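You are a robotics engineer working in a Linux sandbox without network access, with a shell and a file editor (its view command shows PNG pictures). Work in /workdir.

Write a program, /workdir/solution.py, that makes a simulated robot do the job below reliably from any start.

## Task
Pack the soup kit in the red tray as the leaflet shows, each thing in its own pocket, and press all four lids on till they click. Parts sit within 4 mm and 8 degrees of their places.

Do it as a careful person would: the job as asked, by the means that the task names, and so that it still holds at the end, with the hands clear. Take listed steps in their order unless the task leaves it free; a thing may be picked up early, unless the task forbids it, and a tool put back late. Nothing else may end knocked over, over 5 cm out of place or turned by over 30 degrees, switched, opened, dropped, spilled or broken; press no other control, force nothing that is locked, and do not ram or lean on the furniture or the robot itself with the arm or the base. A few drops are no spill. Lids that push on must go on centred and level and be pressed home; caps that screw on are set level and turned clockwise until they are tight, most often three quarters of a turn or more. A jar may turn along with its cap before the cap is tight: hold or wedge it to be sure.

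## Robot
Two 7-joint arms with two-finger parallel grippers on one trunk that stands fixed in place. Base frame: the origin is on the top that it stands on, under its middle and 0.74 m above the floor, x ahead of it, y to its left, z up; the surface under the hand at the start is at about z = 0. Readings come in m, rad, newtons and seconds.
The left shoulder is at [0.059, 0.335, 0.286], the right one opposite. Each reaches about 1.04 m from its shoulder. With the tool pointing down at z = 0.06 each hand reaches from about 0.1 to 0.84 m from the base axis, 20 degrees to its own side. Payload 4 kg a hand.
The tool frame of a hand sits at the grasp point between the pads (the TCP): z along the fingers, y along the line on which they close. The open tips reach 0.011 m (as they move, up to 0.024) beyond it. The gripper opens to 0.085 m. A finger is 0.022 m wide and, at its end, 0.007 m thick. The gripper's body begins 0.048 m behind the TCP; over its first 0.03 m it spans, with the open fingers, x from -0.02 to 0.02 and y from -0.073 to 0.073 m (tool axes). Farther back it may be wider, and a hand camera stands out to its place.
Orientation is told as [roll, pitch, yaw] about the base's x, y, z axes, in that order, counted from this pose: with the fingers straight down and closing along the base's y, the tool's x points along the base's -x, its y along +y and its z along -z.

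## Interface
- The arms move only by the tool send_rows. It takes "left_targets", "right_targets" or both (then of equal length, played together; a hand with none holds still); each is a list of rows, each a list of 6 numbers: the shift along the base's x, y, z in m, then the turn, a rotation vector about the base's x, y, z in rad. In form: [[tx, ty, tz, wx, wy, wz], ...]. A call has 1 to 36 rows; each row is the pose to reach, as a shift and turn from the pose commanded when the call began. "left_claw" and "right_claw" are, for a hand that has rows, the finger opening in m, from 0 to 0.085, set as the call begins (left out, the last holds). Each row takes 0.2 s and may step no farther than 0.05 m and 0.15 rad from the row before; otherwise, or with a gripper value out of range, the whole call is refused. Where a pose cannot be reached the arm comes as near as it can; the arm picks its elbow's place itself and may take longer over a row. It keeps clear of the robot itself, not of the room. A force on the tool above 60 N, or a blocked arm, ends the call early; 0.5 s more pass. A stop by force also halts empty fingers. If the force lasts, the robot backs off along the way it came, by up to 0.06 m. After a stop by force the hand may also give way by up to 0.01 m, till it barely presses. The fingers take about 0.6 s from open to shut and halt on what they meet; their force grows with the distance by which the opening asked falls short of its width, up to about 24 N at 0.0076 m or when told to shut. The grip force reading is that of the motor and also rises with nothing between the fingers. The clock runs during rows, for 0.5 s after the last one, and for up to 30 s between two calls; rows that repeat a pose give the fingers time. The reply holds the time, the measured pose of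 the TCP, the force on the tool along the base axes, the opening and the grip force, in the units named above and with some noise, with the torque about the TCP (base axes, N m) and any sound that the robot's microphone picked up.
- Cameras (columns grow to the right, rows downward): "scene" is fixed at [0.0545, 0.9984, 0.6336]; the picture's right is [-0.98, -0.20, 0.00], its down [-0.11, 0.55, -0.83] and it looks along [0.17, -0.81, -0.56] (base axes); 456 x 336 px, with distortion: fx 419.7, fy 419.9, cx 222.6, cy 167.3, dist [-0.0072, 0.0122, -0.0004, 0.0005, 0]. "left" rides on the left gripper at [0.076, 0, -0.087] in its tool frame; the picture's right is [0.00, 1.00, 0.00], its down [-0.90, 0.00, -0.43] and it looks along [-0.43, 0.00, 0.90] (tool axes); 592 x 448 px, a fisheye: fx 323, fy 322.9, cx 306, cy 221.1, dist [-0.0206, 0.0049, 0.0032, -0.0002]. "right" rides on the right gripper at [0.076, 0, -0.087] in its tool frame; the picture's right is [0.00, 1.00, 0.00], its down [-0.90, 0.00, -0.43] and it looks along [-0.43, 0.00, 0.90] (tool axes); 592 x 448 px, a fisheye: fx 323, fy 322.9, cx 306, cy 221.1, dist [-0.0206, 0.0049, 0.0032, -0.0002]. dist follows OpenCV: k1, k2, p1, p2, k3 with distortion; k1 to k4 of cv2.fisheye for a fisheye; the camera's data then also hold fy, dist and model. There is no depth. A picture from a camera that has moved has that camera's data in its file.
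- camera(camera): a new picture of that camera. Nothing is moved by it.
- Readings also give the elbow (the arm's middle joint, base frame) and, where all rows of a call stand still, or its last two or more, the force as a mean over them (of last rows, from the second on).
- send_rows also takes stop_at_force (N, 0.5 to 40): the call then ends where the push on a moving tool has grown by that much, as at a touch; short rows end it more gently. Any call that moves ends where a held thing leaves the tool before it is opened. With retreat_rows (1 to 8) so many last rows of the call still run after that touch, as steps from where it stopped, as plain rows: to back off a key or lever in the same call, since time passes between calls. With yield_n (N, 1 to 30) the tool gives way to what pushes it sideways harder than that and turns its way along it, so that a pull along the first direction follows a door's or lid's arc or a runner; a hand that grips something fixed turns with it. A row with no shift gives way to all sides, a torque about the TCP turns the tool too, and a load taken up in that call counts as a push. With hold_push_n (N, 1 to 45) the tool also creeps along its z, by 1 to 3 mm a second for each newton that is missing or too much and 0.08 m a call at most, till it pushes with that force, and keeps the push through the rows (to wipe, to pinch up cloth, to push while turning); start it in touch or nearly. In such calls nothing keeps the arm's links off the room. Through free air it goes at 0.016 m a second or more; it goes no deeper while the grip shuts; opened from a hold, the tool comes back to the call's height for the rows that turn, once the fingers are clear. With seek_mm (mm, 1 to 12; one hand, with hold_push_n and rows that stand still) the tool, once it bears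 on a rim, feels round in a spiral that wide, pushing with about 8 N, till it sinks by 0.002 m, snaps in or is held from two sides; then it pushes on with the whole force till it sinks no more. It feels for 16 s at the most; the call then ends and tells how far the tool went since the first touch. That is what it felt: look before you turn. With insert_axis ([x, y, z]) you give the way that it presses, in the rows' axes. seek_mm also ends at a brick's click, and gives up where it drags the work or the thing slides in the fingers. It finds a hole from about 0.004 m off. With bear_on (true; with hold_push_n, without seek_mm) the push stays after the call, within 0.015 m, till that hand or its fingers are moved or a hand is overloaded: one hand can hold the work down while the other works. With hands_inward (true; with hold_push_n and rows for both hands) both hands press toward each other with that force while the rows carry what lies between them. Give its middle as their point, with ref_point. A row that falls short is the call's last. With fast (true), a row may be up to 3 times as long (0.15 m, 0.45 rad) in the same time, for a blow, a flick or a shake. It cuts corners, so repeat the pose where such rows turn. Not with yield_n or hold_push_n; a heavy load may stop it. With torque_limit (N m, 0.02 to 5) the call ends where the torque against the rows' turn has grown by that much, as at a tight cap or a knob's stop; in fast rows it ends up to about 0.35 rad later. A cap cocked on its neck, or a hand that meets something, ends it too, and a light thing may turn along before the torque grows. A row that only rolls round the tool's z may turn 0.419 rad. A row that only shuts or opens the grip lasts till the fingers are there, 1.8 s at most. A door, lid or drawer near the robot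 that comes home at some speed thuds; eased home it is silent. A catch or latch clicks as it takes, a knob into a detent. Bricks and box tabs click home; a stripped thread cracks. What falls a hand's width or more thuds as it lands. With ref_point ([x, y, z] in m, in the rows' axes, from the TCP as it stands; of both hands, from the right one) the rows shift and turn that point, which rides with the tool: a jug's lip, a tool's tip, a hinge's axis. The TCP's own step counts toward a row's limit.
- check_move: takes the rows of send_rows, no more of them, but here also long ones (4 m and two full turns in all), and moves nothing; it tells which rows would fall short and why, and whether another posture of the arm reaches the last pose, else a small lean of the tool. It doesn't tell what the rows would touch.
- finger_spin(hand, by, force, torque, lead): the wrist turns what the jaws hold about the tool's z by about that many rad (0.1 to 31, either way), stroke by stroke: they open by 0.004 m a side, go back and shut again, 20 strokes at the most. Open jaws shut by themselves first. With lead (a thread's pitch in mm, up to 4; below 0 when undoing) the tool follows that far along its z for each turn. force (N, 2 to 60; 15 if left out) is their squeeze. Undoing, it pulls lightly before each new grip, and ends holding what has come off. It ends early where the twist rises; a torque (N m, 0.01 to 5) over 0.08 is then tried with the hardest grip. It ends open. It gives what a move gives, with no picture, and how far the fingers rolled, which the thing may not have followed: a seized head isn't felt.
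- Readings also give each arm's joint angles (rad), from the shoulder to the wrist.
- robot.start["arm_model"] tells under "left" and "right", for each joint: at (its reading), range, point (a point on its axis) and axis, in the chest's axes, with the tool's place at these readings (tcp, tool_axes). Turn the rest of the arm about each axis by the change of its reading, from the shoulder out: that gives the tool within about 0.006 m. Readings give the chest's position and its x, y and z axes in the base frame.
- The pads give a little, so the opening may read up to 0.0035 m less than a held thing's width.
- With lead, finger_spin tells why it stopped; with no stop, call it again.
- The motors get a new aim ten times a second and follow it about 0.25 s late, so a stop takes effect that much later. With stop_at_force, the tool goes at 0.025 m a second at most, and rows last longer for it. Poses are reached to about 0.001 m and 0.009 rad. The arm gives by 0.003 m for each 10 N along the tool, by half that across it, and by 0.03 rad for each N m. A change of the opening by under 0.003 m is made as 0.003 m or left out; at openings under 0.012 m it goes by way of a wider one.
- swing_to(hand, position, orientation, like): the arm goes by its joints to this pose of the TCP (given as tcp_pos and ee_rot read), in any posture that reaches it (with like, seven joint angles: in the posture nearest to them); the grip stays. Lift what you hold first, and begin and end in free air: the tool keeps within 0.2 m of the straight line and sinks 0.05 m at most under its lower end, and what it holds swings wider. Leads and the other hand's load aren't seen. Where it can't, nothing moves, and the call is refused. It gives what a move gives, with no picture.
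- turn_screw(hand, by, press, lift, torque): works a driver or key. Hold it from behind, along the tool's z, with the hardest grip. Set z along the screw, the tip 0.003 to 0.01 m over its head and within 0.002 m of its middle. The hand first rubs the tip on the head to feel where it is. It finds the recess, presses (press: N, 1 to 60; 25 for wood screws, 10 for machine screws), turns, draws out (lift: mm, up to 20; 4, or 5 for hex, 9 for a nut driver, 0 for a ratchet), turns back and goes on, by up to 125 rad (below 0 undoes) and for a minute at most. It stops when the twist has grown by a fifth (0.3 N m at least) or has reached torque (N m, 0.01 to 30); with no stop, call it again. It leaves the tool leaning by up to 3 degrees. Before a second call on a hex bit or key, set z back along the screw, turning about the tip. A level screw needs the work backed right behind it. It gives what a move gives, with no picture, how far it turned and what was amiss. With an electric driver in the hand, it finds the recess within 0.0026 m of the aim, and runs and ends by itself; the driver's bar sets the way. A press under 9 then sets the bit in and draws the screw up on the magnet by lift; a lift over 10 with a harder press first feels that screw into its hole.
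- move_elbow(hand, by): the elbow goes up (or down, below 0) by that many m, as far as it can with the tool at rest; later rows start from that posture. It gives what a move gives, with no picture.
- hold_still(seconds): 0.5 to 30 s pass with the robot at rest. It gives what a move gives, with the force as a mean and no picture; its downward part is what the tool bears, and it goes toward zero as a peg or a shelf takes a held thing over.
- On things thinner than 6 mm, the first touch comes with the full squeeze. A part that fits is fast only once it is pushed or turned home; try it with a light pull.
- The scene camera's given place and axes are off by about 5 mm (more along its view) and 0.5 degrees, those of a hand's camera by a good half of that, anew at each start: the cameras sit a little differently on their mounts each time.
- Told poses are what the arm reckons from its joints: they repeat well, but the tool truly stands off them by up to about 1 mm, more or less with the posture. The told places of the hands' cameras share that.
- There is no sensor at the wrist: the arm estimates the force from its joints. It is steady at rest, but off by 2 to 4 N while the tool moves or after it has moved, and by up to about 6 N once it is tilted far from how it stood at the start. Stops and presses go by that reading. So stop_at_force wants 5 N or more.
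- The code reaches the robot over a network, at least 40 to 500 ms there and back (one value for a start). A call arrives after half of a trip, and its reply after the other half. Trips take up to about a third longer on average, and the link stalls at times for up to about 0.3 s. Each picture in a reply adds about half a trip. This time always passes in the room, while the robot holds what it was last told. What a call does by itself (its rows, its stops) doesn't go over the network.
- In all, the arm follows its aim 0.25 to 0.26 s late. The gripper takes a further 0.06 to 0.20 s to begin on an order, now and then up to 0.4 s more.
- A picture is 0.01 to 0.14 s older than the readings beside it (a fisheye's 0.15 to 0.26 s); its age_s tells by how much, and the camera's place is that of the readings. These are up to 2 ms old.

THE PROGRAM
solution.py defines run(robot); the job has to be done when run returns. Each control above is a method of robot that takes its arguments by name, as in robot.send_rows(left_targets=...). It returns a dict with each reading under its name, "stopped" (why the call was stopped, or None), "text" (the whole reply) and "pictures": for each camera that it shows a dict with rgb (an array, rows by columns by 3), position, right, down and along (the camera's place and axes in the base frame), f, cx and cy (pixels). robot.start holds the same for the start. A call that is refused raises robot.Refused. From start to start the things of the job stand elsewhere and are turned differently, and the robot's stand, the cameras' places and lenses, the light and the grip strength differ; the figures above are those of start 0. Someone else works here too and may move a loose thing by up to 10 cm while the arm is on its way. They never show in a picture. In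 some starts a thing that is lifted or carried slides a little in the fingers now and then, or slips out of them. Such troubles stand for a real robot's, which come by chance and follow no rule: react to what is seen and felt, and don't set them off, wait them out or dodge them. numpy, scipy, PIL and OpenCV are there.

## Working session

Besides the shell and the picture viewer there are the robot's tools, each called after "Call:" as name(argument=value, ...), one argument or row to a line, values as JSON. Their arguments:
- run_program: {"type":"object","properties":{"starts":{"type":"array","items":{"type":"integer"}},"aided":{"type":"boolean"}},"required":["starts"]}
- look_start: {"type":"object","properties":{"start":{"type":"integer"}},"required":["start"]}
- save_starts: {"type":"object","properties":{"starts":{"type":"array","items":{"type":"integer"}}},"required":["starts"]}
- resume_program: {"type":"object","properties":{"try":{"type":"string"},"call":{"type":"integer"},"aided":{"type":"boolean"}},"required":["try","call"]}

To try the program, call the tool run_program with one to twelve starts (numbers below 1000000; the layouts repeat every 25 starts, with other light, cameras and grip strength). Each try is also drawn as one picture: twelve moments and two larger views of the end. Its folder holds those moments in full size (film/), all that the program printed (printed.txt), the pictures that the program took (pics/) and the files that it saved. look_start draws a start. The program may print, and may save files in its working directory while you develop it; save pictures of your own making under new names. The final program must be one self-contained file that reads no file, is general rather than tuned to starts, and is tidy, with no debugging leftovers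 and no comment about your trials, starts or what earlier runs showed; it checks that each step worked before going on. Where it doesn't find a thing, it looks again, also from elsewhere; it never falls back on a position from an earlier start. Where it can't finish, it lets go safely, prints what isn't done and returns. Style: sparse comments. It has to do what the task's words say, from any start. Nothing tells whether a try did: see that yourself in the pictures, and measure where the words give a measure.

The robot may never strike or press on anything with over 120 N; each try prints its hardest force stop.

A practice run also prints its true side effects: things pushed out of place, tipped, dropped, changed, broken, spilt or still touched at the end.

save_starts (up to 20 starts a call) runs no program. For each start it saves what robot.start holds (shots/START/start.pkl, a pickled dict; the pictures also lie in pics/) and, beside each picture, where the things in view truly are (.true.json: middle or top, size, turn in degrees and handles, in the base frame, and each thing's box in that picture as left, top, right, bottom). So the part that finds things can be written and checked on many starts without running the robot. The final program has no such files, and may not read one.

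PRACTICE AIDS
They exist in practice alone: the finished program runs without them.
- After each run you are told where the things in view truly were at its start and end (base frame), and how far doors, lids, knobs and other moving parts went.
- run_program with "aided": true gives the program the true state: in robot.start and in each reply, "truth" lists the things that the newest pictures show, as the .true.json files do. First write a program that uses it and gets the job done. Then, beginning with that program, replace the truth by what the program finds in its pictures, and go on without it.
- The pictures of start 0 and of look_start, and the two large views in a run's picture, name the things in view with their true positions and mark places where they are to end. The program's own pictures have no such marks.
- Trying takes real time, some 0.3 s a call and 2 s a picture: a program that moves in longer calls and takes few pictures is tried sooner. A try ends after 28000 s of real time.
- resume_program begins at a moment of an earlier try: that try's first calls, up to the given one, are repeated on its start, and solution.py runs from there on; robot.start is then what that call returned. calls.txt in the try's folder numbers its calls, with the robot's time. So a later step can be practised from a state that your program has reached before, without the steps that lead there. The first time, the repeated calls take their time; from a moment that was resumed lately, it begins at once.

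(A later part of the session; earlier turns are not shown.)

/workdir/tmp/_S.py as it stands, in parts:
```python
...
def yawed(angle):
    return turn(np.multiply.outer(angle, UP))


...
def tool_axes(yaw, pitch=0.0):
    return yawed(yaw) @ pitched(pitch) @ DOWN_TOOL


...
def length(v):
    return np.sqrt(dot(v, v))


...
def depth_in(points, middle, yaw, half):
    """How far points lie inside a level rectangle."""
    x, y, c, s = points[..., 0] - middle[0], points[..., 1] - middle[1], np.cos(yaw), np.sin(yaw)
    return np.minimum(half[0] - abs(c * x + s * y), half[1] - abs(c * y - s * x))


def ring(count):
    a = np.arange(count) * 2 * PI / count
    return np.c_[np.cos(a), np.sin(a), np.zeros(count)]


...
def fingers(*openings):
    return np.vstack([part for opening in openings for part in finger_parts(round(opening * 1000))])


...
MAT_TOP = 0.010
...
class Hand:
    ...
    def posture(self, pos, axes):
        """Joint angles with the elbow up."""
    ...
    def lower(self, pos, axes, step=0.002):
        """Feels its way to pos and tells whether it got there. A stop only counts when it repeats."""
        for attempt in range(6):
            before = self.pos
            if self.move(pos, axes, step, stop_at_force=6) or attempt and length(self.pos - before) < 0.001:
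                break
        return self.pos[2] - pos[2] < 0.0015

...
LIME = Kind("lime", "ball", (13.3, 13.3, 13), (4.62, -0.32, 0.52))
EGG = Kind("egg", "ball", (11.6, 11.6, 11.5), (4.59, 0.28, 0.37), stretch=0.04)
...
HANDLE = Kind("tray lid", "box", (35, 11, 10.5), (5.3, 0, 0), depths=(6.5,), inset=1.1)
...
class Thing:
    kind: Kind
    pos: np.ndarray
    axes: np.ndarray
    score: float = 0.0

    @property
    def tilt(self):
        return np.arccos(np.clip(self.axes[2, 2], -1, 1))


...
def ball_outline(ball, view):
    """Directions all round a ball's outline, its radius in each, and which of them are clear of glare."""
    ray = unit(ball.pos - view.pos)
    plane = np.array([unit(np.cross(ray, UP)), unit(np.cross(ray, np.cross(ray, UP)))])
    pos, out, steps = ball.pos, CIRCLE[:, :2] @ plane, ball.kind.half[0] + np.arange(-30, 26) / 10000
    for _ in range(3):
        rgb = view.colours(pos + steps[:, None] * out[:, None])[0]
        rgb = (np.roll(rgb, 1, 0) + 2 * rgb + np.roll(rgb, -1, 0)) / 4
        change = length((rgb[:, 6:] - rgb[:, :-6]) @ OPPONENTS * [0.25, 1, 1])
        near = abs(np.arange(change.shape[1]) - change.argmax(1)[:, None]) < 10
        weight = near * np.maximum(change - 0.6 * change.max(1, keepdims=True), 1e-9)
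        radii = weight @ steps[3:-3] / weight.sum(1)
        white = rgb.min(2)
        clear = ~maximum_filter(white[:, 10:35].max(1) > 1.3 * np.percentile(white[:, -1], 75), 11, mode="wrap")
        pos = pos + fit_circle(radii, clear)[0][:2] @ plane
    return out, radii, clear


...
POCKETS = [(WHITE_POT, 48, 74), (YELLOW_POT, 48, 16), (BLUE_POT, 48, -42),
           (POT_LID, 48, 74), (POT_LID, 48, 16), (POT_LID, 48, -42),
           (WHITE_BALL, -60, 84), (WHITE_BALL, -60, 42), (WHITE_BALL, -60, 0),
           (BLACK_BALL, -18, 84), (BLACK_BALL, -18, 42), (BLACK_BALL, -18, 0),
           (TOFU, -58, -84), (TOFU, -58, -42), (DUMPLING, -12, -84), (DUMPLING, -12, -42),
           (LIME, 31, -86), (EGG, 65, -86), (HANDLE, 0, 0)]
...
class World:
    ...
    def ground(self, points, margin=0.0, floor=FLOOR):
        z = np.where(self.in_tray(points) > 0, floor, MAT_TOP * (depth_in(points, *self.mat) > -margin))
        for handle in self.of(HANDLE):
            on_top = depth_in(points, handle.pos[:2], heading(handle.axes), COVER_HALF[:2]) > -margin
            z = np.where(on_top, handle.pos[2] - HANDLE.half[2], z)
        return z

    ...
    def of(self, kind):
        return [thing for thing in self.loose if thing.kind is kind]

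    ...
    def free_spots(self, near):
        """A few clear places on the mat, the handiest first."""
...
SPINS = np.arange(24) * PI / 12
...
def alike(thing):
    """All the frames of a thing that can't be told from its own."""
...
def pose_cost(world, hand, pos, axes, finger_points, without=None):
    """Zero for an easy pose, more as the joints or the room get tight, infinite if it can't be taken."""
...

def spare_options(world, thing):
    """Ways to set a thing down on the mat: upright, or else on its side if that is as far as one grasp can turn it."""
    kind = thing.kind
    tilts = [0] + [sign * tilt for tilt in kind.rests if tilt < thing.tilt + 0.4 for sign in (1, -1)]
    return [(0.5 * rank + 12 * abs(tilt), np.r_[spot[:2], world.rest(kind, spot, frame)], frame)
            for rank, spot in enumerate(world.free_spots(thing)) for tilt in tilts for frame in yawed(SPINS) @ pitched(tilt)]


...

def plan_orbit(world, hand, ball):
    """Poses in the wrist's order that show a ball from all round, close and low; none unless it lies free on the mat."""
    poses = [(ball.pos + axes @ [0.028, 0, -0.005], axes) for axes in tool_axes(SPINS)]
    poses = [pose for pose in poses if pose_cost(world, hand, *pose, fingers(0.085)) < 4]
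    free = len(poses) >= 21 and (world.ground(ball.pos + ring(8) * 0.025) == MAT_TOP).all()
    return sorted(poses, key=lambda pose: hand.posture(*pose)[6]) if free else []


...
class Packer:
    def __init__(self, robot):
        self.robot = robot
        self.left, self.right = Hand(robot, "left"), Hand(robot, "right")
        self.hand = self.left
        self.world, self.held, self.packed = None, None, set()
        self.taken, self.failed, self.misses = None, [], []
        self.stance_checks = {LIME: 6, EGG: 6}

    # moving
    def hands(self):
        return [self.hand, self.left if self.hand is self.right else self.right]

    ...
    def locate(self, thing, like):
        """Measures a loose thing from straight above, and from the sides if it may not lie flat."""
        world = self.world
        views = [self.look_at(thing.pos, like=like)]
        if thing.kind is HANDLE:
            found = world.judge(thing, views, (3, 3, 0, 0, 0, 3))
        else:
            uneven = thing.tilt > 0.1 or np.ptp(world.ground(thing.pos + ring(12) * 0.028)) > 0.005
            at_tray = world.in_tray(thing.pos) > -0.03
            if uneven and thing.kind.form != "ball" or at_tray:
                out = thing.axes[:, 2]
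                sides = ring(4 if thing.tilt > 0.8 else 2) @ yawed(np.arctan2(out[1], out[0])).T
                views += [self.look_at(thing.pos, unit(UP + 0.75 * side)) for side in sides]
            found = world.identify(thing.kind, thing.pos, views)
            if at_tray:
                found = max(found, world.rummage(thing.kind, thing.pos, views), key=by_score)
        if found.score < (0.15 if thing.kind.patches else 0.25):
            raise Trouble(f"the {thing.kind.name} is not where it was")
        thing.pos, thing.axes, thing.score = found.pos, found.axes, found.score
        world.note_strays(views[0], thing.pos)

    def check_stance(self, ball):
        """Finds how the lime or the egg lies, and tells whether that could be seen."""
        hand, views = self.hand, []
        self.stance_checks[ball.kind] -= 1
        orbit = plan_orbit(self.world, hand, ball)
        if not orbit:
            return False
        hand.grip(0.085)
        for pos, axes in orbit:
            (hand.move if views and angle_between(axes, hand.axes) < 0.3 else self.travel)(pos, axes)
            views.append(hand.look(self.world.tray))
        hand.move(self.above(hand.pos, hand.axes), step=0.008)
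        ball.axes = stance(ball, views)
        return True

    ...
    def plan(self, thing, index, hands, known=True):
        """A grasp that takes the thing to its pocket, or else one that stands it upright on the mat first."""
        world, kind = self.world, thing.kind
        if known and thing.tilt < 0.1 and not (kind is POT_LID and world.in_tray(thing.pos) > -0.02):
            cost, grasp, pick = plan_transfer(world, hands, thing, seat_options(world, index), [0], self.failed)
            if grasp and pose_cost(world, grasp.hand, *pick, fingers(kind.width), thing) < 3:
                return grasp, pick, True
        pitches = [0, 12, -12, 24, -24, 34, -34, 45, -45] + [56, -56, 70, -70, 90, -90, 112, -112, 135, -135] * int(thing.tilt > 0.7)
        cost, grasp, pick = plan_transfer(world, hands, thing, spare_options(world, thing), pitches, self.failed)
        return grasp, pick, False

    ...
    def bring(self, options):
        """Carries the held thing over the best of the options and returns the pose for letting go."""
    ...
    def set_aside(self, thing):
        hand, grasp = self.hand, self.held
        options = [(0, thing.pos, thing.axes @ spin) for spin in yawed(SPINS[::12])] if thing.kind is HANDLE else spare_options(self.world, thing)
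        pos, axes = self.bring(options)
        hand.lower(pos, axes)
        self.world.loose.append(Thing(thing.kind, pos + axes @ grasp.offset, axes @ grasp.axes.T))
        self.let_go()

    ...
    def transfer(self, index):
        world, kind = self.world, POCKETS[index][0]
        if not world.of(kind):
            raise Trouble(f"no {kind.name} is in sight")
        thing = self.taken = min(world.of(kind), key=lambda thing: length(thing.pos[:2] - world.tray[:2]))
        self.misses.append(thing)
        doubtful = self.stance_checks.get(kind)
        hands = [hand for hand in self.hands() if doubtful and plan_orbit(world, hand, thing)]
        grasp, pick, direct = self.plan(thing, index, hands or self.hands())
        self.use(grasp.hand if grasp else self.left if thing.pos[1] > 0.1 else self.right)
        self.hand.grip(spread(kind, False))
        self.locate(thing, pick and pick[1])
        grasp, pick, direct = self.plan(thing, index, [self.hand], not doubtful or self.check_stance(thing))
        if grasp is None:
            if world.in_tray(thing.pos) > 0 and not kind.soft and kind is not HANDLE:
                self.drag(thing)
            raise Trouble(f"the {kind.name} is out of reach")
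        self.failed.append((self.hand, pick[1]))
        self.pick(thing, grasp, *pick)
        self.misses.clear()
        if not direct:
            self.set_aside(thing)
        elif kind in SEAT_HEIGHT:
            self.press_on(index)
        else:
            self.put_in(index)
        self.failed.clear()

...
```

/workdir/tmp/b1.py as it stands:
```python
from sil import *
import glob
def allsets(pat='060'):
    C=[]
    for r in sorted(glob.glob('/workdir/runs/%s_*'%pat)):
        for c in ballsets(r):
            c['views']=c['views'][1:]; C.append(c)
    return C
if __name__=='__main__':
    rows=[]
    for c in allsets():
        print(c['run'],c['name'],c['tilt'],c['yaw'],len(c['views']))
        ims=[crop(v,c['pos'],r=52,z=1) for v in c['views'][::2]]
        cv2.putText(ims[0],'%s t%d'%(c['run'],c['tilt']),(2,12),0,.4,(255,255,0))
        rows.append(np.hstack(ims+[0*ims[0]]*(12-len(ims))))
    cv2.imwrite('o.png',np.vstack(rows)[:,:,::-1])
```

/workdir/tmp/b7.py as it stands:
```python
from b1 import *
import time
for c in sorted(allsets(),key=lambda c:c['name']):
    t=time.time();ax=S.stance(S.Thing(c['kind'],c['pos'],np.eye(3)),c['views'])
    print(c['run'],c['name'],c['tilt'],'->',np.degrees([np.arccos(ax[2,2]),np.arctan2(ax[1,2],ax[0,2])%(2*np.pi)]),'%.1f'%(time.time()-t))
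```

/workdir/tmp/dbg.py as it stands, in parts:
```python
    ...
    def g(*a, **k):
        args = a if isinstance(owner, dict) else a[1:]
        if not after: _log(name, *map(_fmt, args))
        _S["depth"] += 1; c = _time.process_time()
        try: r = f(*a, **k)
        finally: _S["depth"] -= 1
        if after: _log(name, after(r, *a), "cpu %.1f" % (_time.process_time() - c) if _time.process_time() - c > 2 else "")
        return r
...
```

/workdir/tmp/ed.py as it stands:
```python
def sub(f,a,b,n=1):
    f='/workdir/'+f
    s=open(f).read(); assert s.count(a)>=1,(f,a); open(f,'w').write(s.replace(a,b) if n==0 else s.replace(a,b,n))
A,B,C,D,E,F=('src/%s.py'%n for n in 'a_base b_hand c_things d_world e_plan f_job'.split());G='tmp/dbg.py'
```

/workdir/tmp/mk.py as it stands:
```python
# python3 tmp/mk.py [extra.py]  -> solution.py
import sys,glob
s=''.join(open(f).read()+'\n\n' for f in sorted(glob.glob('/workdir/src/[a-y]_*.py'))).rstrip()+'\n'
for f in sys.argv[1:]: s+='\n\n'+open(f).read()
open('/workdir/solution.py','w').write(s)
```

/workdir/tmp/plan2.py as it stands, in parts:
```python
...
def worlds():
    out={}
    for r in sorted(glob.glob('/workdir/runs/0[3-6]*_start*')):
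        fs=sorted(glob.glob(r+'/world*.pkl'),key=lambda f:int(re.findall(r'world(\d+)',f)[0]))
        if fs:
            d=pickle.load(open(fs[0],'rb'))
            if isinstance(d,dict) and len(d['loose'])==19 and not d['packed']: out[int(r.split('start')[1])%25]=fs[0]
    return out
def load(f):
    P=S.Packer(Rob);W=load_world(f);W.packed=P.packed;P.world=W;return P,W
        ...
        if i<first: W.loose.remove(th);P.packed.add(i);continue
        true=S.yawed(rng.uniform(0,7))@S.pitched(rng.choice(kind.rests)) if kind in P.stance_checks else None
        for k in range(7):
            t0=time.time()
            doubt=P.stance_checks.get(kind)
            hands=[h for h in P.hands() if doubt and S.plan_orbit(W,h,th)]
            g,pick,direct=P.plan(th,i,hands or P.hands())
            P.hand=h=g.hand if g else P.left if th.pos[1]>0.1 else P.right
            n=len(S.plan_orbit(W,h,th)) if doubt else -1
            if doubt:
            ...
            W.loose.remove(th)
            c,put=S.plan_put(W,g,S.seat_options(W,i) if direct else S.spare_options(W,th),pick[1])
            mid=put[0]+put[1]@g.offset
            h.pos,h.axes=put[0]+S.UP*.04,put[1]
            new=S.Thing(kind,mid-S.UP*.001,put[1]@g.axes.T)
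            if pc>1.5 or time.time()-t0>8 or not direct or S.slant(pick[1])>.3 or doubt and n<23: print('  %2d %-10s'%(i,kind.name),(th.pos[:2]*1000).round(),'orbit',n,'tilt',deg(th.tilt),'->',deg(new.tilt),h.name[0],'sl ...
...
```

```bash
cd /workdir/tmp; cat > q4.py <<'X'
from plan2 import *
Wd=worlds()
for s in range(25):
    P,W=load(Wd[s]);out=[]
    for i in range(12):
        kind=S.POCKETS[i][0];th=min(W.of(kind),key=lambda t:S.length(t.pos[:2]-W.tray[:2]))
        if i in (6,9,11):
            sp=W.free_spots(th);p0=th.pos
            o=[]
            for q in sp:
                th.pos=np.r_[q[:2],0.023]
                o.append('%d,%d:%s'%(*(q[:2]*1000),''.join(h.name[0] for h in P.hands() if S.plan_orbit(W,h,th)) or '-'))
            out.append(' '.join(o));th.pos=p0
        W.loose.remove(th);P.packed.add(i)
    print(s,' | '.join(out))
X
python3 q4.py
```

```text
0 269,-9:- 269,-59:- 239,280:- | 269,-9:- 269,-59:- 239,260:- | 269,-9:- 239,280:- 239,230:-
1 269,-9:- 269,-59:- 239,210:- | 269,-9:- 239,270:- 239,220:- | 269,-9:- 239,280:- 239,230:-
2 269,-9:- 269,-59:- 239,220:- | 269,-9:- 239,280:- 239,230:- | 269,-9:- 239,280:- 239,230:-
3 269,-9:- 269,-59:- 239,280:- | 269,-9:- 269,-59:- 239,200:- | 269,-9:- 239,280:- 269,-59:-
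4 399,460:- 269,-9:- 269,-59:- | 269,-9:- 239,220:- 269,-59:- | 269,-9:- 239,270:- 269,-59:-
5 269,-109:- 269,-159:- 239,180:- | 289,250:r 269,-109:- 239,230:- | 289,260:r 269,-109:- 239,260:r
6 269,-9:- 239,270:- 269,-59:- | 269,-9:- 239,280:- 239,230:- | 269,-9:- 239,280:- 239,230:-
7 269,-9:- 239,280:- 269,-59:- | 269,-9:- 239,280:- 239,230:- | 269,-9:- 239,280:- 239,230:-
8 269,-109:- 239,170:- 239,120:- | 289,250:r 269,-109:- 239,200:- | 269,270:r 309,240:- 269,-109:-
9 269,-9:- 269,-59:- 239,270:- | 269,-9:- 269,-59:- 239,170:- | 269,-9:- 239,280:- 269,-59:-
10 269,-9:- 449,460:- 239,280:- | 269,-9:- 239,280:- 269,-59:- | 269,-9:- 449,460:- 239,280:-
11 269,-9:- 269,-59:- 239,280:- | 269,-9:- 269,-59:- 239,220:- | 269,-9:- 239,280:- 269,-59:-
12 269,-9:- 239,270:- 269,-59:- | 269,-9:- 239,280:- 239,230:- | 269,-9:- 239,280:- 239,230:-
13 339,240:- 279,240:- 269,-109:- | 319,250:r 269,-109:- 269,240:- | 299,260:r 249,250:r 269,-109:-
14 269,-9:- 269,-59:- 239,270:- | 269,-9:- 269,-59:- 239,230:- | 269,-9:- 239,280:- 239,230:-
15 269,-59:- 459,420:- 269,-109:- | 269,-59:- 239,260:r 269,-109:- | 269,-59:- 239,280:r 459,420:-
16 269,-9:- 269,-59:- 239,270:- | 269,-9:- 239,280:- 239,230:- | 269,-9:- 239,280:- 239,230:-
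17 319,210:r 269,190:- 269,-159:- | 319,210:r 269,220:r 299,260:r | 319,210:r 269,220:r 299,260:r
18 299,260:r 249,250:r 269,-109:- | 299,260:r 249,250:r 269,-109:- | 299,260:r 249,250:r 269,-109:-
19 299,260:r 269,-109:- 239,180:- | 299,260:r 249,270:r 269,-109:- | 299,260:r 249,280:r 269,-109:-
20 269,-9:- 239,280:- 269,-59:- | 269,-9:- 239,280:- 239,230:- | 269,-9:- 239,280:- 239,230:-
21 269,-9:- 269,-59:- 239,170:- | 419,410:l 269,-9:- 239,280:- | 419,410:l 269,-9:- 239,280:-
22 259,-109:l 239,200:- 239,150:- | 289,250:r 259,-109:l 239,190:- | 289,260:r 259,-109:l 239,280:r
23 269,-9:- 239,280:- 269,-59:- | 269,-9:- 269,-59:- 239,280:- | 269,-9:- 239,280:- 269,-59:-
24 269,-9:- 269,-59:- 239,280:- | 269,-9:- 269,-59:- 239,220:- | 269,-9:- 239,280:- 239,230:-
```

```bash
cd /workdir/tmp; cat > e4.py <<'X'
from ed import *
sub(C,'''    score: float = 0.0

    @property''','''    score: float = 0.0
    rolled: bool = False

    @property''')
sub(C,'''        clear = ~maximum_filter(white[:, 10:35].max(1) > 1.3 * np.percentile(white[:, -1], 75), 11, mode="wrap")
''','''        clear = ~maximum_filter(white[:, 10:35].max(1) > 1.3 * np.percentile(white[:, [10, -1]], 75, 0).max(), 11, mode="wrap")
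''')
sub(E,'''def spare_options(world, thing):
    """Ways to set a thing down on the mat: upright, or else on its side if that is as far as one grasp can turn it."""
    kind = thing.kind
''','''def spare_options(world, hands, thing):
    """Ways to set a thing down on the mat: upright, or else on its side if that is as far as one grasp can turn it."""
    kind, spots = thing.kind, thing.rolled and viewing_spots(world, hands, thing) or world.free_spots(thing)
''')
sub(E,"enumerate(world.free_spots(thing))","enumerate(spots)")
sub(E,'''def plan_orbit(world, hand, ball):
    """Poses in the wrist's order that show a ball from all round, close and low; none unless it lies free on the mat."""
    poses = [(ball.pos + axes @ [0.028, 0, -0.005], axes) for axes in tool_axes(SPINS)]
    poses = [pose for pose in poses if pose_cost(world, hand, *pose, fingers(0.085)) < 4]
    free = len(poses) >= 21 and (world.ground(ball.pos + ring(8) * 0.025) == MAT_TOP).all()
    return sorted(poses, key=lambda pose: hand.posture(*pose)[6]) if free else []
''','''def plan_orbit(world, hand, ball, pos):
    """Poses in the wrist's order that show a ball at pos from all round; none unless it lies free on the mat there."""
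    poses = [(pos + axes @ [0.028, 0, -0.005], axes) for axes in tool_axes(SPINS)]
    poses = [pose for pose in poses if pose_cost(world, hand, *pose, fingers(0.085), ball) < 4]
    free = len(poses) >= 21 and (world.ground(pos + ring(8) * 0.025) == MAT_TOP).all()
    return sorted(poses, key=lambda pose: hand.posture(*pose)[6]) if free else []


def viewing_spots(world, hands, ball):
    return [spot for spot in world.free_spots(ball) if any(plan_orbit(world, hand, ball, spot) for hand in hands)]
''')
sub(F,'''        self.taken, self.failed, self.misses = None, [], []
        self.stance_checks = {LIME: 6, EGG: 6}
''','''        self.taken, self.failed, self.misses, self.circled = None, [], [], []
''')
sub(F,'''        """Finds how the lime or the egg lies, and tells whether that could be seen."""
        hand, views = self.hand, []
        self.stance_checks[ball.kind] -= 1
        orbit = plan_orbit(self.world, hand, ball)
''','''        """Finds how a ball lies, and tells whether that could be seen."""
        hand, views = self.hand, []
        self.circled.append(ball.kind)
        orbit = plan_orbit(self.world, hand, ball, ball.pos)
''')
sub(F,"spare_options(world, thing), pitches","spare_options(world, self.hands(), thing), pitches")
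sub(F,'''        options = [(0, thing.pos, thing.axes @ spin) for spin in yawed(SPINS[::12])] if thing.kind is HANDLE else spare_options(self.world, thing)
        pos, axes = self.bring(options)
        hand.lower(pos, axes)
        self.world.loose.append(Thing(thing.kind, pos + axes @ grasp.offset, axes @ grasp.axes.T))
''','''        if thing.kind is HANDLE:
            pos, axes = self.bring([(0, thing.pos, frame) for frame in alike(thing)])
        else:
            pos, axes = self.bring(spare_options(self.world, self.hands(), thing))
        hand.lower(pos, axes)
        self.world.loose.append(replace(thing, pos=pos + axes @ grasp.offset, axes=axes @ grasp.axes.T))
''')
sub(F,'''        doubtful = self.stance_checks.get(kind)
        hands = [hand for hand in self.hands() if doubtful and plan_orbit(world, hand, thing)]
''','''        # Lime and egg roll at a touch, the heavier balls only off the mat's edge. What has rolled may not be on its foot.
        thing.rolled |= kind in (LIME, EGG) or kind.form == "ball" and -0.025 < depth_in(thing.pos, *world.mat) < 0
        hands = [hand for hand in self.hands() if thing.rolled and plan_orbit(world, hand, thing, thing.pos)]
        doubtful = thing.rolled and self.circled.count(kind) < 6 and (hands or viewing_spots(world, self.hands(), thing))
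''')
sub('tmp/plan2.py',"if kind in P.stance_checks else None","if kind.form=='ball' else None")
sub('tmp/plan2.py','''            doubt=P.stance_checks.get(kind)
            hands=[h for h in P.hands() if doubt and S.plan_orbit(W,h,th)]
''','''            th.rolled|=kind in (S.LIME,S.EGG) or kind.form=='ball' and -0.025<S.depth_in(th.pos,*W.mat)<0
            hands=[h for h in P.hands() if th.rolled and S.plan_orbit(W,h,th,th.pos)]
            doubt=th.rolled and (hands or S.viewing_spots(W,P.hands(),th))
            if th.rolled and not doubt: print('  NOSPOT',i)
''')
sub('tmp/plan2.py',"len(S.plan_orbit(W,h,th))","len(S.plan_orbit(W,h,th,th.pos))")
sub('tmp/plan2.py',"S.spare_options(W,th)","S.spare_options(W,P.hands(),th)")
sub('tmp/plan2.py',"put[1]@g.axes.T)","put[1]@g.axes.T,rolled=th.rolled)")
X
python3 e4.py; python3 b7.py; (timeout 560 python3 plan2.py 0 1 0 1 2 3 4 5 6 7 8 9 10 11 12 > p2a.txt 2>&1 & timeout 560 python3 plan2.py 0 1 13 14 15 16 17 18 19 20 21 22 23 24 > p2b.txt 2>&1; wait); grep -E "FAIL|ENDLESS|NOSPOT|layout|rror" p2a.txt p2b.txt | cut -d: -f2- | tr '\n' ' '; grep -A8 "layout 18" p2b.txt | cut -c1-170
```

```text
226 egg 142 -> [ 44. 185.] 0.0
229 egg 0 -> [0. 0.] 0.1
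234 egg 45 -> [ 44. 185.] 0.1
239 egg 107 -> [108. 345.] 0.1
246 egg 0 -> [0. 0.] 0.1
247 egg 76 -> [76.  5.] 0.1
226 lime 143 -> [143. 135.] 0.1
229 lime 44 -> [44. 85.] 0.1
234 lime 76 -> [ 76. 275.] 0.1
239 lime 0 -> [0. 0.] 0.1
246 lime 108 -> [108.  80.] 0.1
247 lime 0 -> [0. 0.] 0.1
layout 0 layout 1 layout 2 layout 3 layout 4 layout 5   FAIL 0 white pot [0.32 0.16 0.03] 26 layout 6 layout 7 layout 8 layout 9 layout 10 layout 11 layout 12 layout 13 layout 14 layout 15 layout 16 layout 17 layout 18 layout 19 layout 20   NOSPOT 10   NOSPOT 10 layout 21 layout 22 layout 23 layout 24 layout 18
   5 pot lid    [ 190. -307.] orbit -1 tilt 9 -> 0 l slant 4 pc 0.0 off [ 0. 19.] | STAGE [ 270.  -150.    16.2] slant 12 c 0.5 t 0.1
   8 white ball [310. 379.] orbit -1 tilt 0 -> 0 r slant 12 pc 0.0 off [ 0. 19.] | STAGE [300. 260.  24.] slant 12 c 0.1 t 0.5
   9 black ball [174. 200.] orbit 0 tilt 0 -> 0 r slant 0 pc 0.0 off [ 0. 19.] | STAGE [300. 260.  24.] slant 0 c 0.0 t 0.4
   9 black ball [300. 260.] orbit 23 tilt 143 -> 76 r slant 8 pc 0.0 off [ 0. 19.] | STAGE [250. 250.  24.] slant 59 c 20.4 t 1.1
   9 black ball [250. 250.] orbit 23 tilt 76 -> 0 r slant 20 pc 0.0 off [ 0. 19.] | STAGE [250. 250.  24.] slant 56 c 3.7 t 2.1
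  10 black ball [229. 382.] orbit -1 tilt 0 -> 0 r slant 12 pc 0.0 off [ 0. 19.] | STAGE [300. 260.  24.] slant 12 c 0.1 t 0.4
  11 black ball [152. 376.] orbit -1 tilt 0 -> 0 r slant 24 pc 0.0 off [ 0. 19.] | STAGE [300. 260.  24.] slant 24 c 0.6 t 0.6
  15 dumpling   [445. 452.] orbit -1 tilt 90 -> 0 l slant 45 pc 0.0 off [ 0. 19.] | STAGE [420. 300.  25.] slant 45 c 3.0 t 1.3
```

```bash
cd /workdir/tmp; python3 -c "
from plan2 import *
print({k:v.split('/')[3] for k,v in worlds().items()})"; for i in $(seq 0 15); do echo -n "$i:$(cat p2a.txt p2b.txt | grep -E "^ +$i " | grep -c STAGE) "; done; echo; cat p2a.txt p2b.txt | grep -E "layout|^ +([6-9]|10|11) " | grep -B1 STAGE | grep -v "^--" | cut -c1-150 | head -70
```

```text
{11: '059_start211', 13: '057_start163', 15: '059_start215', 16: '052_start141', 19: '059_start219', 3: '059_start203', 4: '060_start229', 9: '062_start259', 1: '062_start251', 14: '062_start264', 18: '047_start18', 21: '062_start271', 22: '062_start272', 0: '046_start100', 2: '052_start127', 5: '058_start155', 6: '052_start131', 7: '057_start157', 8: '059_start208', 10: '062_start260', 12: '046_start112', 17: '049_start117', 20: '049_start120', 23: '049_start123', 24: '049_start124'}
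0:6 1:3 2:10 3:3 4:5 5:11 6:2 7:5 8:17 9:9 10:18 11:25 12:0 13:4 14:0 15:10 
layout 0
   9 black ball [144. 319.] orbit -1 tilt 0 -> 0 r slant 24 pc 0.7 off [ 0. 19.] | STAGE [270. -10.  24.] slant 24 c 0.5 t 1.9
  10 black ball [160. 373.] orbit -1 tilt 0 -> 0 r slant 24 pc 0.0 off [ 0. 19.] | STAGE [270. -10.  24.] slant 24 c 0.5 t 0.7
  11 black ball [155. 450.] orbit -1 tilt 0 -> 0 r slant 24 pc 0.0 off [ 0. 19.] | STAGE [270. -10.  24.] slant 24 c 0.5 t 0.5
layout 1
  10 black ball [147. 287.] orbit -1 tilt 0 -> 0 r slant 24 pc 0.0 off [ 0. 19.] | STAGE [270. -10.  24.] slant 24 c 0.5 t 0.6
  11 black ball [156. 460.] orbit -1 tilt 0 -> 0 r slant 24 pc 0.0 off [ 0. 19.] | STAGE [270. -10.  24.] slant 24 c 0.5 t 0.6
layout 2
   7 white ball [141. 250.] orbit -1 tilt 0 -> 0 r slant 12 pc 0.0 off [ 0. 19.] | STAGE [270. -10.  24.] slant 12 c 0.1 t 0.7
   8 white ball [139. 367.] orbit -1 tilt 0 -> 0 r slant 24 pc 2.2 off [ 0. 19.] | STAGE [270. -10.  24.] slant 24 c 0.5 t 2.3
  10 black ball [230. 406.] orbit -1 tilt 0 -> 0 r slant 12 pc 0.0 off [ 0. 19.] | STAGE [270. -10.  24.] slant 12 c 0.2 t 0.4
  11 black ball [230. 482.] orbit -1 tilt 0 -> 0 l slant 12 pc 0.3 off [ 0. 19.] | STAGE [270. -10.  24.] slant 12 c 0.1 t 0.6
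layout 3
   8 white ball [148. 494.] orbit -1 tilt 0 -> 0 r slant 24 pc 0.8 off [ 0. 19.] | STAGE [270. -10.  24.] slant 24 c 0.5 t 1.5
  10 black ball [231. 483.] orbit -1 tilt 0 -> 0 l slant 12 pc 0.3 off [ 0. 19.] | STAGE [270. -10.  24.] slant 12 c 0.1 t 0.6
  11 black ball [143. 425.] orbit -1 tilt 0 -> 0 r slant 24 pc 0.7 off [ 0. 19.] | STAGE [270. -10.  24.] slant 24 c 0.5 t 1.2
layout 4
  10 black ball [139. 265.] orbit -1 tilt 0 -> 0 r slant 24 pc 0.0 off [ 0. 19.] | STAGE [270. -10.  24.] slant 24 c 0.5 t 0.7
  11 black ball [150. 337.] orbit -1 tilt 0 -> 0 r slant 24 pc 0.0 off [ 0. 19.] | STAGE [270. -10.  24.] slant 24 c 0.5 t 0.6
layout 5
   7 white ball [311. 380.] orbit -1 tilt 0 -> 0 r slant 12 pc 0.0 off [ 0. 19.] | STAGE [ 270. -110.   24.] slant 12 c 0.3 t 0.5
   8 white ball [145. 299.] orbit -1 tilt 0 -> 0 r slant 24 pc 0.0 off [ 0. 19.] | STAGE [ 270. -110.   24.] slant 24 c 0.5 t 0.7
  11 black ball [155. 391.] orbit -1 tilt 0 -> 0 r slant 12 pc 1.4 off [ 0. 19.] | STAGE [290. 260.  24.] slant 12 c 0.1 t 0.7
layout 6
   9 black ball [252. 386.] orbit -1 tilt 0 -> 0 r slant 12 pc 0.0 off [ 0. 19.] | STAGE [270. -10.  24.] slant 12 c 0.1 t 0.5
  10 black ball [152. 345.] orbit -1 tilt 0 -> 0 r slant 24 pc 0.0 off [ 0. 19.] | STAGE [270. -10.  24.] slant 24 c 0.5 t 0.9
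  11 black ball [230. 482.] orbit -1 tilt 0 -> 0 l slant 12 pc 0.3 off [ 0. 19.] | STAGE [270. -10.  24.] slant 12 c 0.1 t 0.5
layout 7
   7 white ball [157. 336.] orbit -1 tilt 0 -> 0 r slant 24 pc 0.0 off [ 0. 19.] | STAGE [270. -10.  24.] slant 24 c 0.5 t 0.9
   8 white ball [145. 509.] orbit -1 tilt 0 -> 0 r slant 34 pc 0.4 off [ 0. 19.] | STAGE [270. -10.  24.] slant 34 c 1.1 t 1.9
   9 black ball [278. 422.] orbit -1 tilt 0 -> 0 l slant 12 pc 0.2 off [ 0. 19.] | STAGE [270. -10.  24.] slant 12 c 0.1 t 0.7
  10 black ball [155. 411.] orbit -1 tilt 0 -> 0 r slant 24 pc 0.0 off [ 0. 19.] | STAGE [270. -10.  24.] slant 24 c 0.5 t 0.6
  11 black ball [230. 483.] orbit -1 tilt 0 -> 0 l slant 12 pc 0.3 off [ 0. 19.] | STAGE [270. -10.  24.] slant 12 c 0.1 t 0.5
layout 8
   6 white ball [131. 259.] orbit -1 tilt 0 -> 0 r slant 24 pc 0.0 off [ 0. 19.] | STAGE [ 270. -110.   24.] slant 24 c 0.5 t 1.1
   7 white ball [311. 380.] orbit -1 tilt 0 -> 0 r slant 12 pc 0.0 off [ 0. 19.] | STAGE [ 270. -110.   24.] slant 12 c 0.3 t 0.5
   8 white ball [138. 359.] orbit -1 tilt 0 -> 0 r slant 24 pc 2.1 off [ 0. 19.] | STAGE [ 270. -110.   24.] slant 24 c 0.5 t 2.4
  11 black ball [230. 383.] orbit -1 tilt 0 -> 0 r slant 12 pc 0.0 off [ 0. 19.] | STAGE [270. 270.  24.] slant 12 c 0.1 t 0.4
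layout 9
   8 white ball [135. 493.] orbit -1 tilt 0 -> 0 r slant 24 pc 0.6 off [ 0. 19.] | STAGE [270. -10.  24.] slant 24 c 0.5 t 1.3
  10 black ball [163. 330.] orbit -1 tilt 0 -> 0 r slant 24 pc 0.0 off [ 0. 19.] | STAGE [270. -10.  24.] slant 24 c 0.5 t 0.8
  11 black ball [231. 482.] orbit -1 tilt 0 -> 0 l slant 12 pc 0.3 off [ 0. 19.] | STAGE [270. -10.  24.] slant 12 c 0.1 t 0.6
layout 10
   8 white ball [147. 449.] orbit -1 tilt 0 -> 0 r slant 24 pc 0.0 off [ 0. 19.] | STAGE [270. -10.  24.] slant 24 c 0.5 t 1.3
   9 black ball [168. 345.] orbit -1 tilt 0 -> 0 r slant 12 pc 0.0 off [-3. 19.] | STAGE [270. -10.  24.] slant 12 c 0.1 t 0.3
  10 black ball [230. 407.] orbit -1 tilt 0 -> 0 r slant 12 pc 0.0 off [ 0. 19.] | STAGE [270. -10.  24.] slant 12 c 0.2 t 0.4
  11 black ball [231. 482.] orbit -1 tilt 0 -> 0 l slant 12 pc 0.3 off [ 0. 19.] | STAGE [270. -10.  24.] slant 12 c 0.1 t 0.6
   9 black ball [153. 254.] orbit -1 tilt 0 -> 0 r slant 0 pc 2.1 off [-3. 19.] | put [0.  0.  1.2] slant 0 c 0.2 t 0.5
  10 black ball [142. 307.] orbit -1 tilt 0 -> 0 r slant 24 pc 0.6 off [ 0. 19.] | STAGE [270. -10.  24.] slant 24 c 0.5 t 0.9
  11 black ball [199. 509.] orbit -1 tilt 0 -> 0 l slant 12 pc 1.4 off [ 0. 19.] | STAGE [270. -10.  24.] slant 12 c 0.1 t 1.0
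layout 12
   8 white ball [156. 422.] orbit -1 tilt 0 -> 0 r slant 24 pc 0.1 off [ 0. 19.] | STAGE [270. -10.  24.] slant 24 c 0.5 t 1.2
  10 black ball [230. 406.] orbit -1 tilt 0 -> 0 r slant 12 pc 0.0 off [ 0. 19.] | STAGE [270. -10.  24.] slant 12 c 0.2 t 0.3
  11 black ball [230. 481.] orbit -1 tilt 0 -> 0 l slant 12 pc 0.3 off [ 0. 19.] | STAGE [270. -10.  24.] slant 12 c 0.1 t 0.6
layout 13
   8 white ball [309. 379.] orbit -1 tilt 0 -> 0 r slant 12 pc 0.0 off [ 0. 19.] | STAGE [320. 250.  24.] slant 12 c 0.1 t 0.4
  11 black ball [146. 357.] orbit -1 tilt 0 -> 0 r slant 24 pc 0.9 off [ 0. 19.] | STAGE [300. 260.  24.] slant 24 c 0.5 t 1.2
layout 14
   7 white ball [157. 342.] orbit -1 tilt 0 -> 0 r slant 24 pc 0.0 off [ 0. 19.] | STAGE [270. -10.  24.] slant 24 c 0.5 t 1.0
   8 white ball [153. 445.] orbit -1 tilt 0 -> 0 r slant 24 pc 0.0 off [ 0. 19.] | STAGE [270. -10.  24.] slant 24 c 0.5 t 0.6
   9 black ball [138. 280.] orbit -1 tilt 0 -> 0 r slant 24 pc 0.0 off [ 0. 19.] | STAGE [270. -10.  24.] slant 24 c 0.5 t 0.6
  10 black ball [230. 406.] orbit -1 tilt 0 -> 0 r slant 12 pc 0.0 off [ 0. 19.] | STAGE [270. -10.  24.] slant 12 c 0.2 t 0.4
  11 black ball [231. 482.] orbit -1 tilt 0 -> 0 l slant 12 pc 0.3 off [ 0. 19.] | STAGE [270. -10.  24.] slant 12 c 0.1 t 0.6
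layout 15
   6 white ball [313. 359.] orbit -1 tilt 0 -> 0 l slant 12 pc 0.0 off [ 0. 19.] | STAGE [270. -60.  24.] slant 12 c 0.1 t 0.5
   8 white ball [160. 417.] orbit -1 tilt 0 -> 0 r slant 24 pc 0.0 off [ 0. 19.] | STAGE [270. -60.  24.] slant 24 c 0.5 t 0.9
  10 black ball [134. 246.] orbit -1 tilt 0 -> 0 r slant 0 pc 3.0 off [-6. 19.] | put [0.  0.  1.2] slant 0 c 0.0 t 0.3
  11 black ball [231. 433.] orbit -1 tilt 0 -> 0 r slant 12 pc 0.2 off [ 0. 19.] | STAGE [270. -60.  24.] slant 12 c 0.3 t 0.5
layout 16
  10 black ball [231. 483.] orbit -1 tilt 0 -> 0 l slant 12 pc 0.3 off [ 0. 19.] | STAGE [270. -10.  24.] slant 12 c 0.1 t 0.7
```

```bash
cd /workdir; cat > tmp/r10.py <<'X'
_transfer0=Packer.transfer
def _transfer(self,index):
    if index>11: print("reached", index); raise SystemExit
    for t in self.world.loose:
        if t.kind.form=="ball": t.rolled=True
    _transfer0(self,index)
Packer.transfer=_transfer
X
python3 tmp/mk.py tmp/dbg.py tmp/r10.py
```

```text
(no output)
```

Call:
run_program(
  starts=[268,267],
  aided=true,
)

```text
start 268: the program ran to its end; ended at 3341 s after 1957 calls; force stops 0; side effects: none; picture: runs/063_start268/film.png
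truly, at the start (base frame, m): black soup ball middle [0.174, 0.201, 0.013], turned 155.0 degrees; black soup ball middle [0.152, 0.377, 0.013], turned -109.0 degrees; black soup ball middle [0.23, 0.382, 0.023], turned -78.0 degrees; white fish ball middle [0.311, 0.234, 0.023], turned -89.0 degrees; white fish ball middle [0.142, 0.13, 0.013], turned 103.0 degrees; white fish ball middle [0.31, 0.379, 0.023], turned -83.0 degrees; fried tofu piece middle [0.391, 0.231, 0.022], turned -115.0 degrees; fried tofu piece middle [0.391, 0.304, 0.022], turned -99.0 degrees; dumpling middle [0.466, 0.253, 0.024], turned 29.0 degrees; dumpling middle [0.446, 0.453, 0.014], turned 179.0 degrees; small lime middle [0.314, 0.438, 0.013], turned 0.0 degrees; braised quail egg middle [0.497, 0.393, 0.022], turned -103.0 degrees; white seasoning pot middle [0.16, 0.071, 0.013], turned 29.0 degrees; yellow seasoning pot middle [0.161, -0.048, 0.013], turned -140.0 degrees; blue seasoning pot middle [0.299, 0.288, 0.023], turned 68.0 degrees; pot lid middle [0.219, -0.15, 0.015], turned -136.0 degrees
truly, at the end (base frame, m): black soup ball middle [0.369, 0.155, 0.026], turned -150.0 degrees; black soup ball middle [0.367, 0.069, 0.026], turned -48.0 degrees; black soup ball middle [0.366, 0.112, 0.026], turned -43.0 degrees; white fish ball middle [0.324, 0.153, 0.026], turned -37.0 degrees; white fish ball middle [0.324, 0.111, 0.026], turned 117.0 degrees; white fish ball middle [0.324, 0.069, 0.026], turned -56.0 degrees; fried tofu piece middle [0.391, 0.231, 0.022], turned -115.0 degrees; fried tofu piece middle [0.391, 0.304, 0.022], turned -99.0 degrees; dumpling middle [0.466, 0.253, 0.024], turned 29.0 degrees; dumpling middle [0.446, 0.453, 0.014], turned 179.0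 degrees; small lime middle [0.314, 0.438, 0.013], turned 0.0 degrees; braised quail egg middle [0.497, 0.393, 0.022], turned -103.0 degrees; white seasoning pot middle [0.433, 0.146, 0.026], turned 88.0 degrees; yellow seasoning pot middle [0.433, 0.086, 0.026], turned -171.0 degrees; blue seasoning pot middle [0.433, 0.029, 0.026], turned 53.0 degrees; pot lid middle [0.433, 0.086, 0.037], turned -91.0 degrees
101 Trouble: something is in the way at the white pot
187 Trouble: stopped in row 7 (right hand): the held thing left the tool; the commanded pose is now the measured one
308 Trouble: the yellow pot has moved
1957 reached 12

start 267: the program ran to its end; ended at 2521 s after 1761 calls; force stops 0; side effects: none; picture: runs/063_start267/film.png
truly, at the start (base frame, m): black soup ball middle [0.144, 0.274, 0.013], turned -67.0 degrees; black soup ball middle [0.229, 0.257, 0.023], turned -93.0 degrees; black soup ball middle [0.23, 0.332, 0.023], turned -78.0 degrees; white fish ball middle [0.311, 0.184, 0.023], turned -89.0 degrees; white fish ball middle [0.132, 0.113, 0.013], turned -132.0 degrees; white fish ball middle [0.149, 0.227, 0.013], turned 6.0 degrees; fried tofu piece middle [0.419, 0.194, 0.022], turned -130.0 degrees; fried tofu piece middle [0.448, 0.322, 0.022], turned -91.0 degrees; dumpling middle [0.473, 0.18, 0.024], turned -91.0 degrees; dumpling middle [0.493, 0.231, 0.024], turned -89.0 degrees; small lime middle [0.378, 0.32, 0.023], turned 15.0 degrees; braised quail egg middle [0.488, 0.366, 0.022], turned 172.0 degrees; white seasoning pot middle [0.232, 0.02, 0.023], turned -90.0 degrees; yellow seasoning pot middle [0.168, -0.109, 0.013], turned 75.0 degrees; blue seasoning pot middle [0.306, 0.263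, 0.023], turned -62.0 degrees; pot lid middle [0.238, -0.066, 0.015], turned 164.0 degrees
truly, at the end (base frame, m): black soup ball middle [0.364, 0.022, 0.026], turned -96.0 degrees; black soup ball middle [0.364, 0.105, 0.026], turned 100.0 degrees; black soup ball middle [0.365, 0.064, 0.026], turned -169.0 degrees; white fish ball middle [0.324, 0.104, 0.026], turned -128.0 degrees; white fish ball middle [0.321, 0.064, 0.026], turned -116.0 degrees; white fish ball middle [0.323, 0.021, 0.026], turned 51.0 degrees; fried tofu piece middle [0.419, 0.194, 0.022], turned -130.0 degrees; fried tofu piece middle [0.448, 0.322, 0.022], turned -91.0 degrees; dumpling middle [0.473, 0.18, 0.024], turned -91.0 degrees; dumpling middle [0.493, 0.231, 0.024], turned -89.0 degrees; small lime middle [0.378, 0.32, 0.023], turned 15.0 degrees; braised quail egg middle [0.488, 0.366, 0.022], turned 172.0 degrees; white seasoning pot middle [0.431, 0.097, 0.026], turned -132.0 degrees; yellow seasoning pot middle [0.43, 0.037, 0.026], turned 106.0 degrees; blue seasoning pot middle [0.43, -0.02, 0.026], turned -41.0 degrees; pot lid middle [0.431, 0.097, 0.037], turned 120.0 degrees
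98 Trouble: the white pot has moved
1761 reached 12
```

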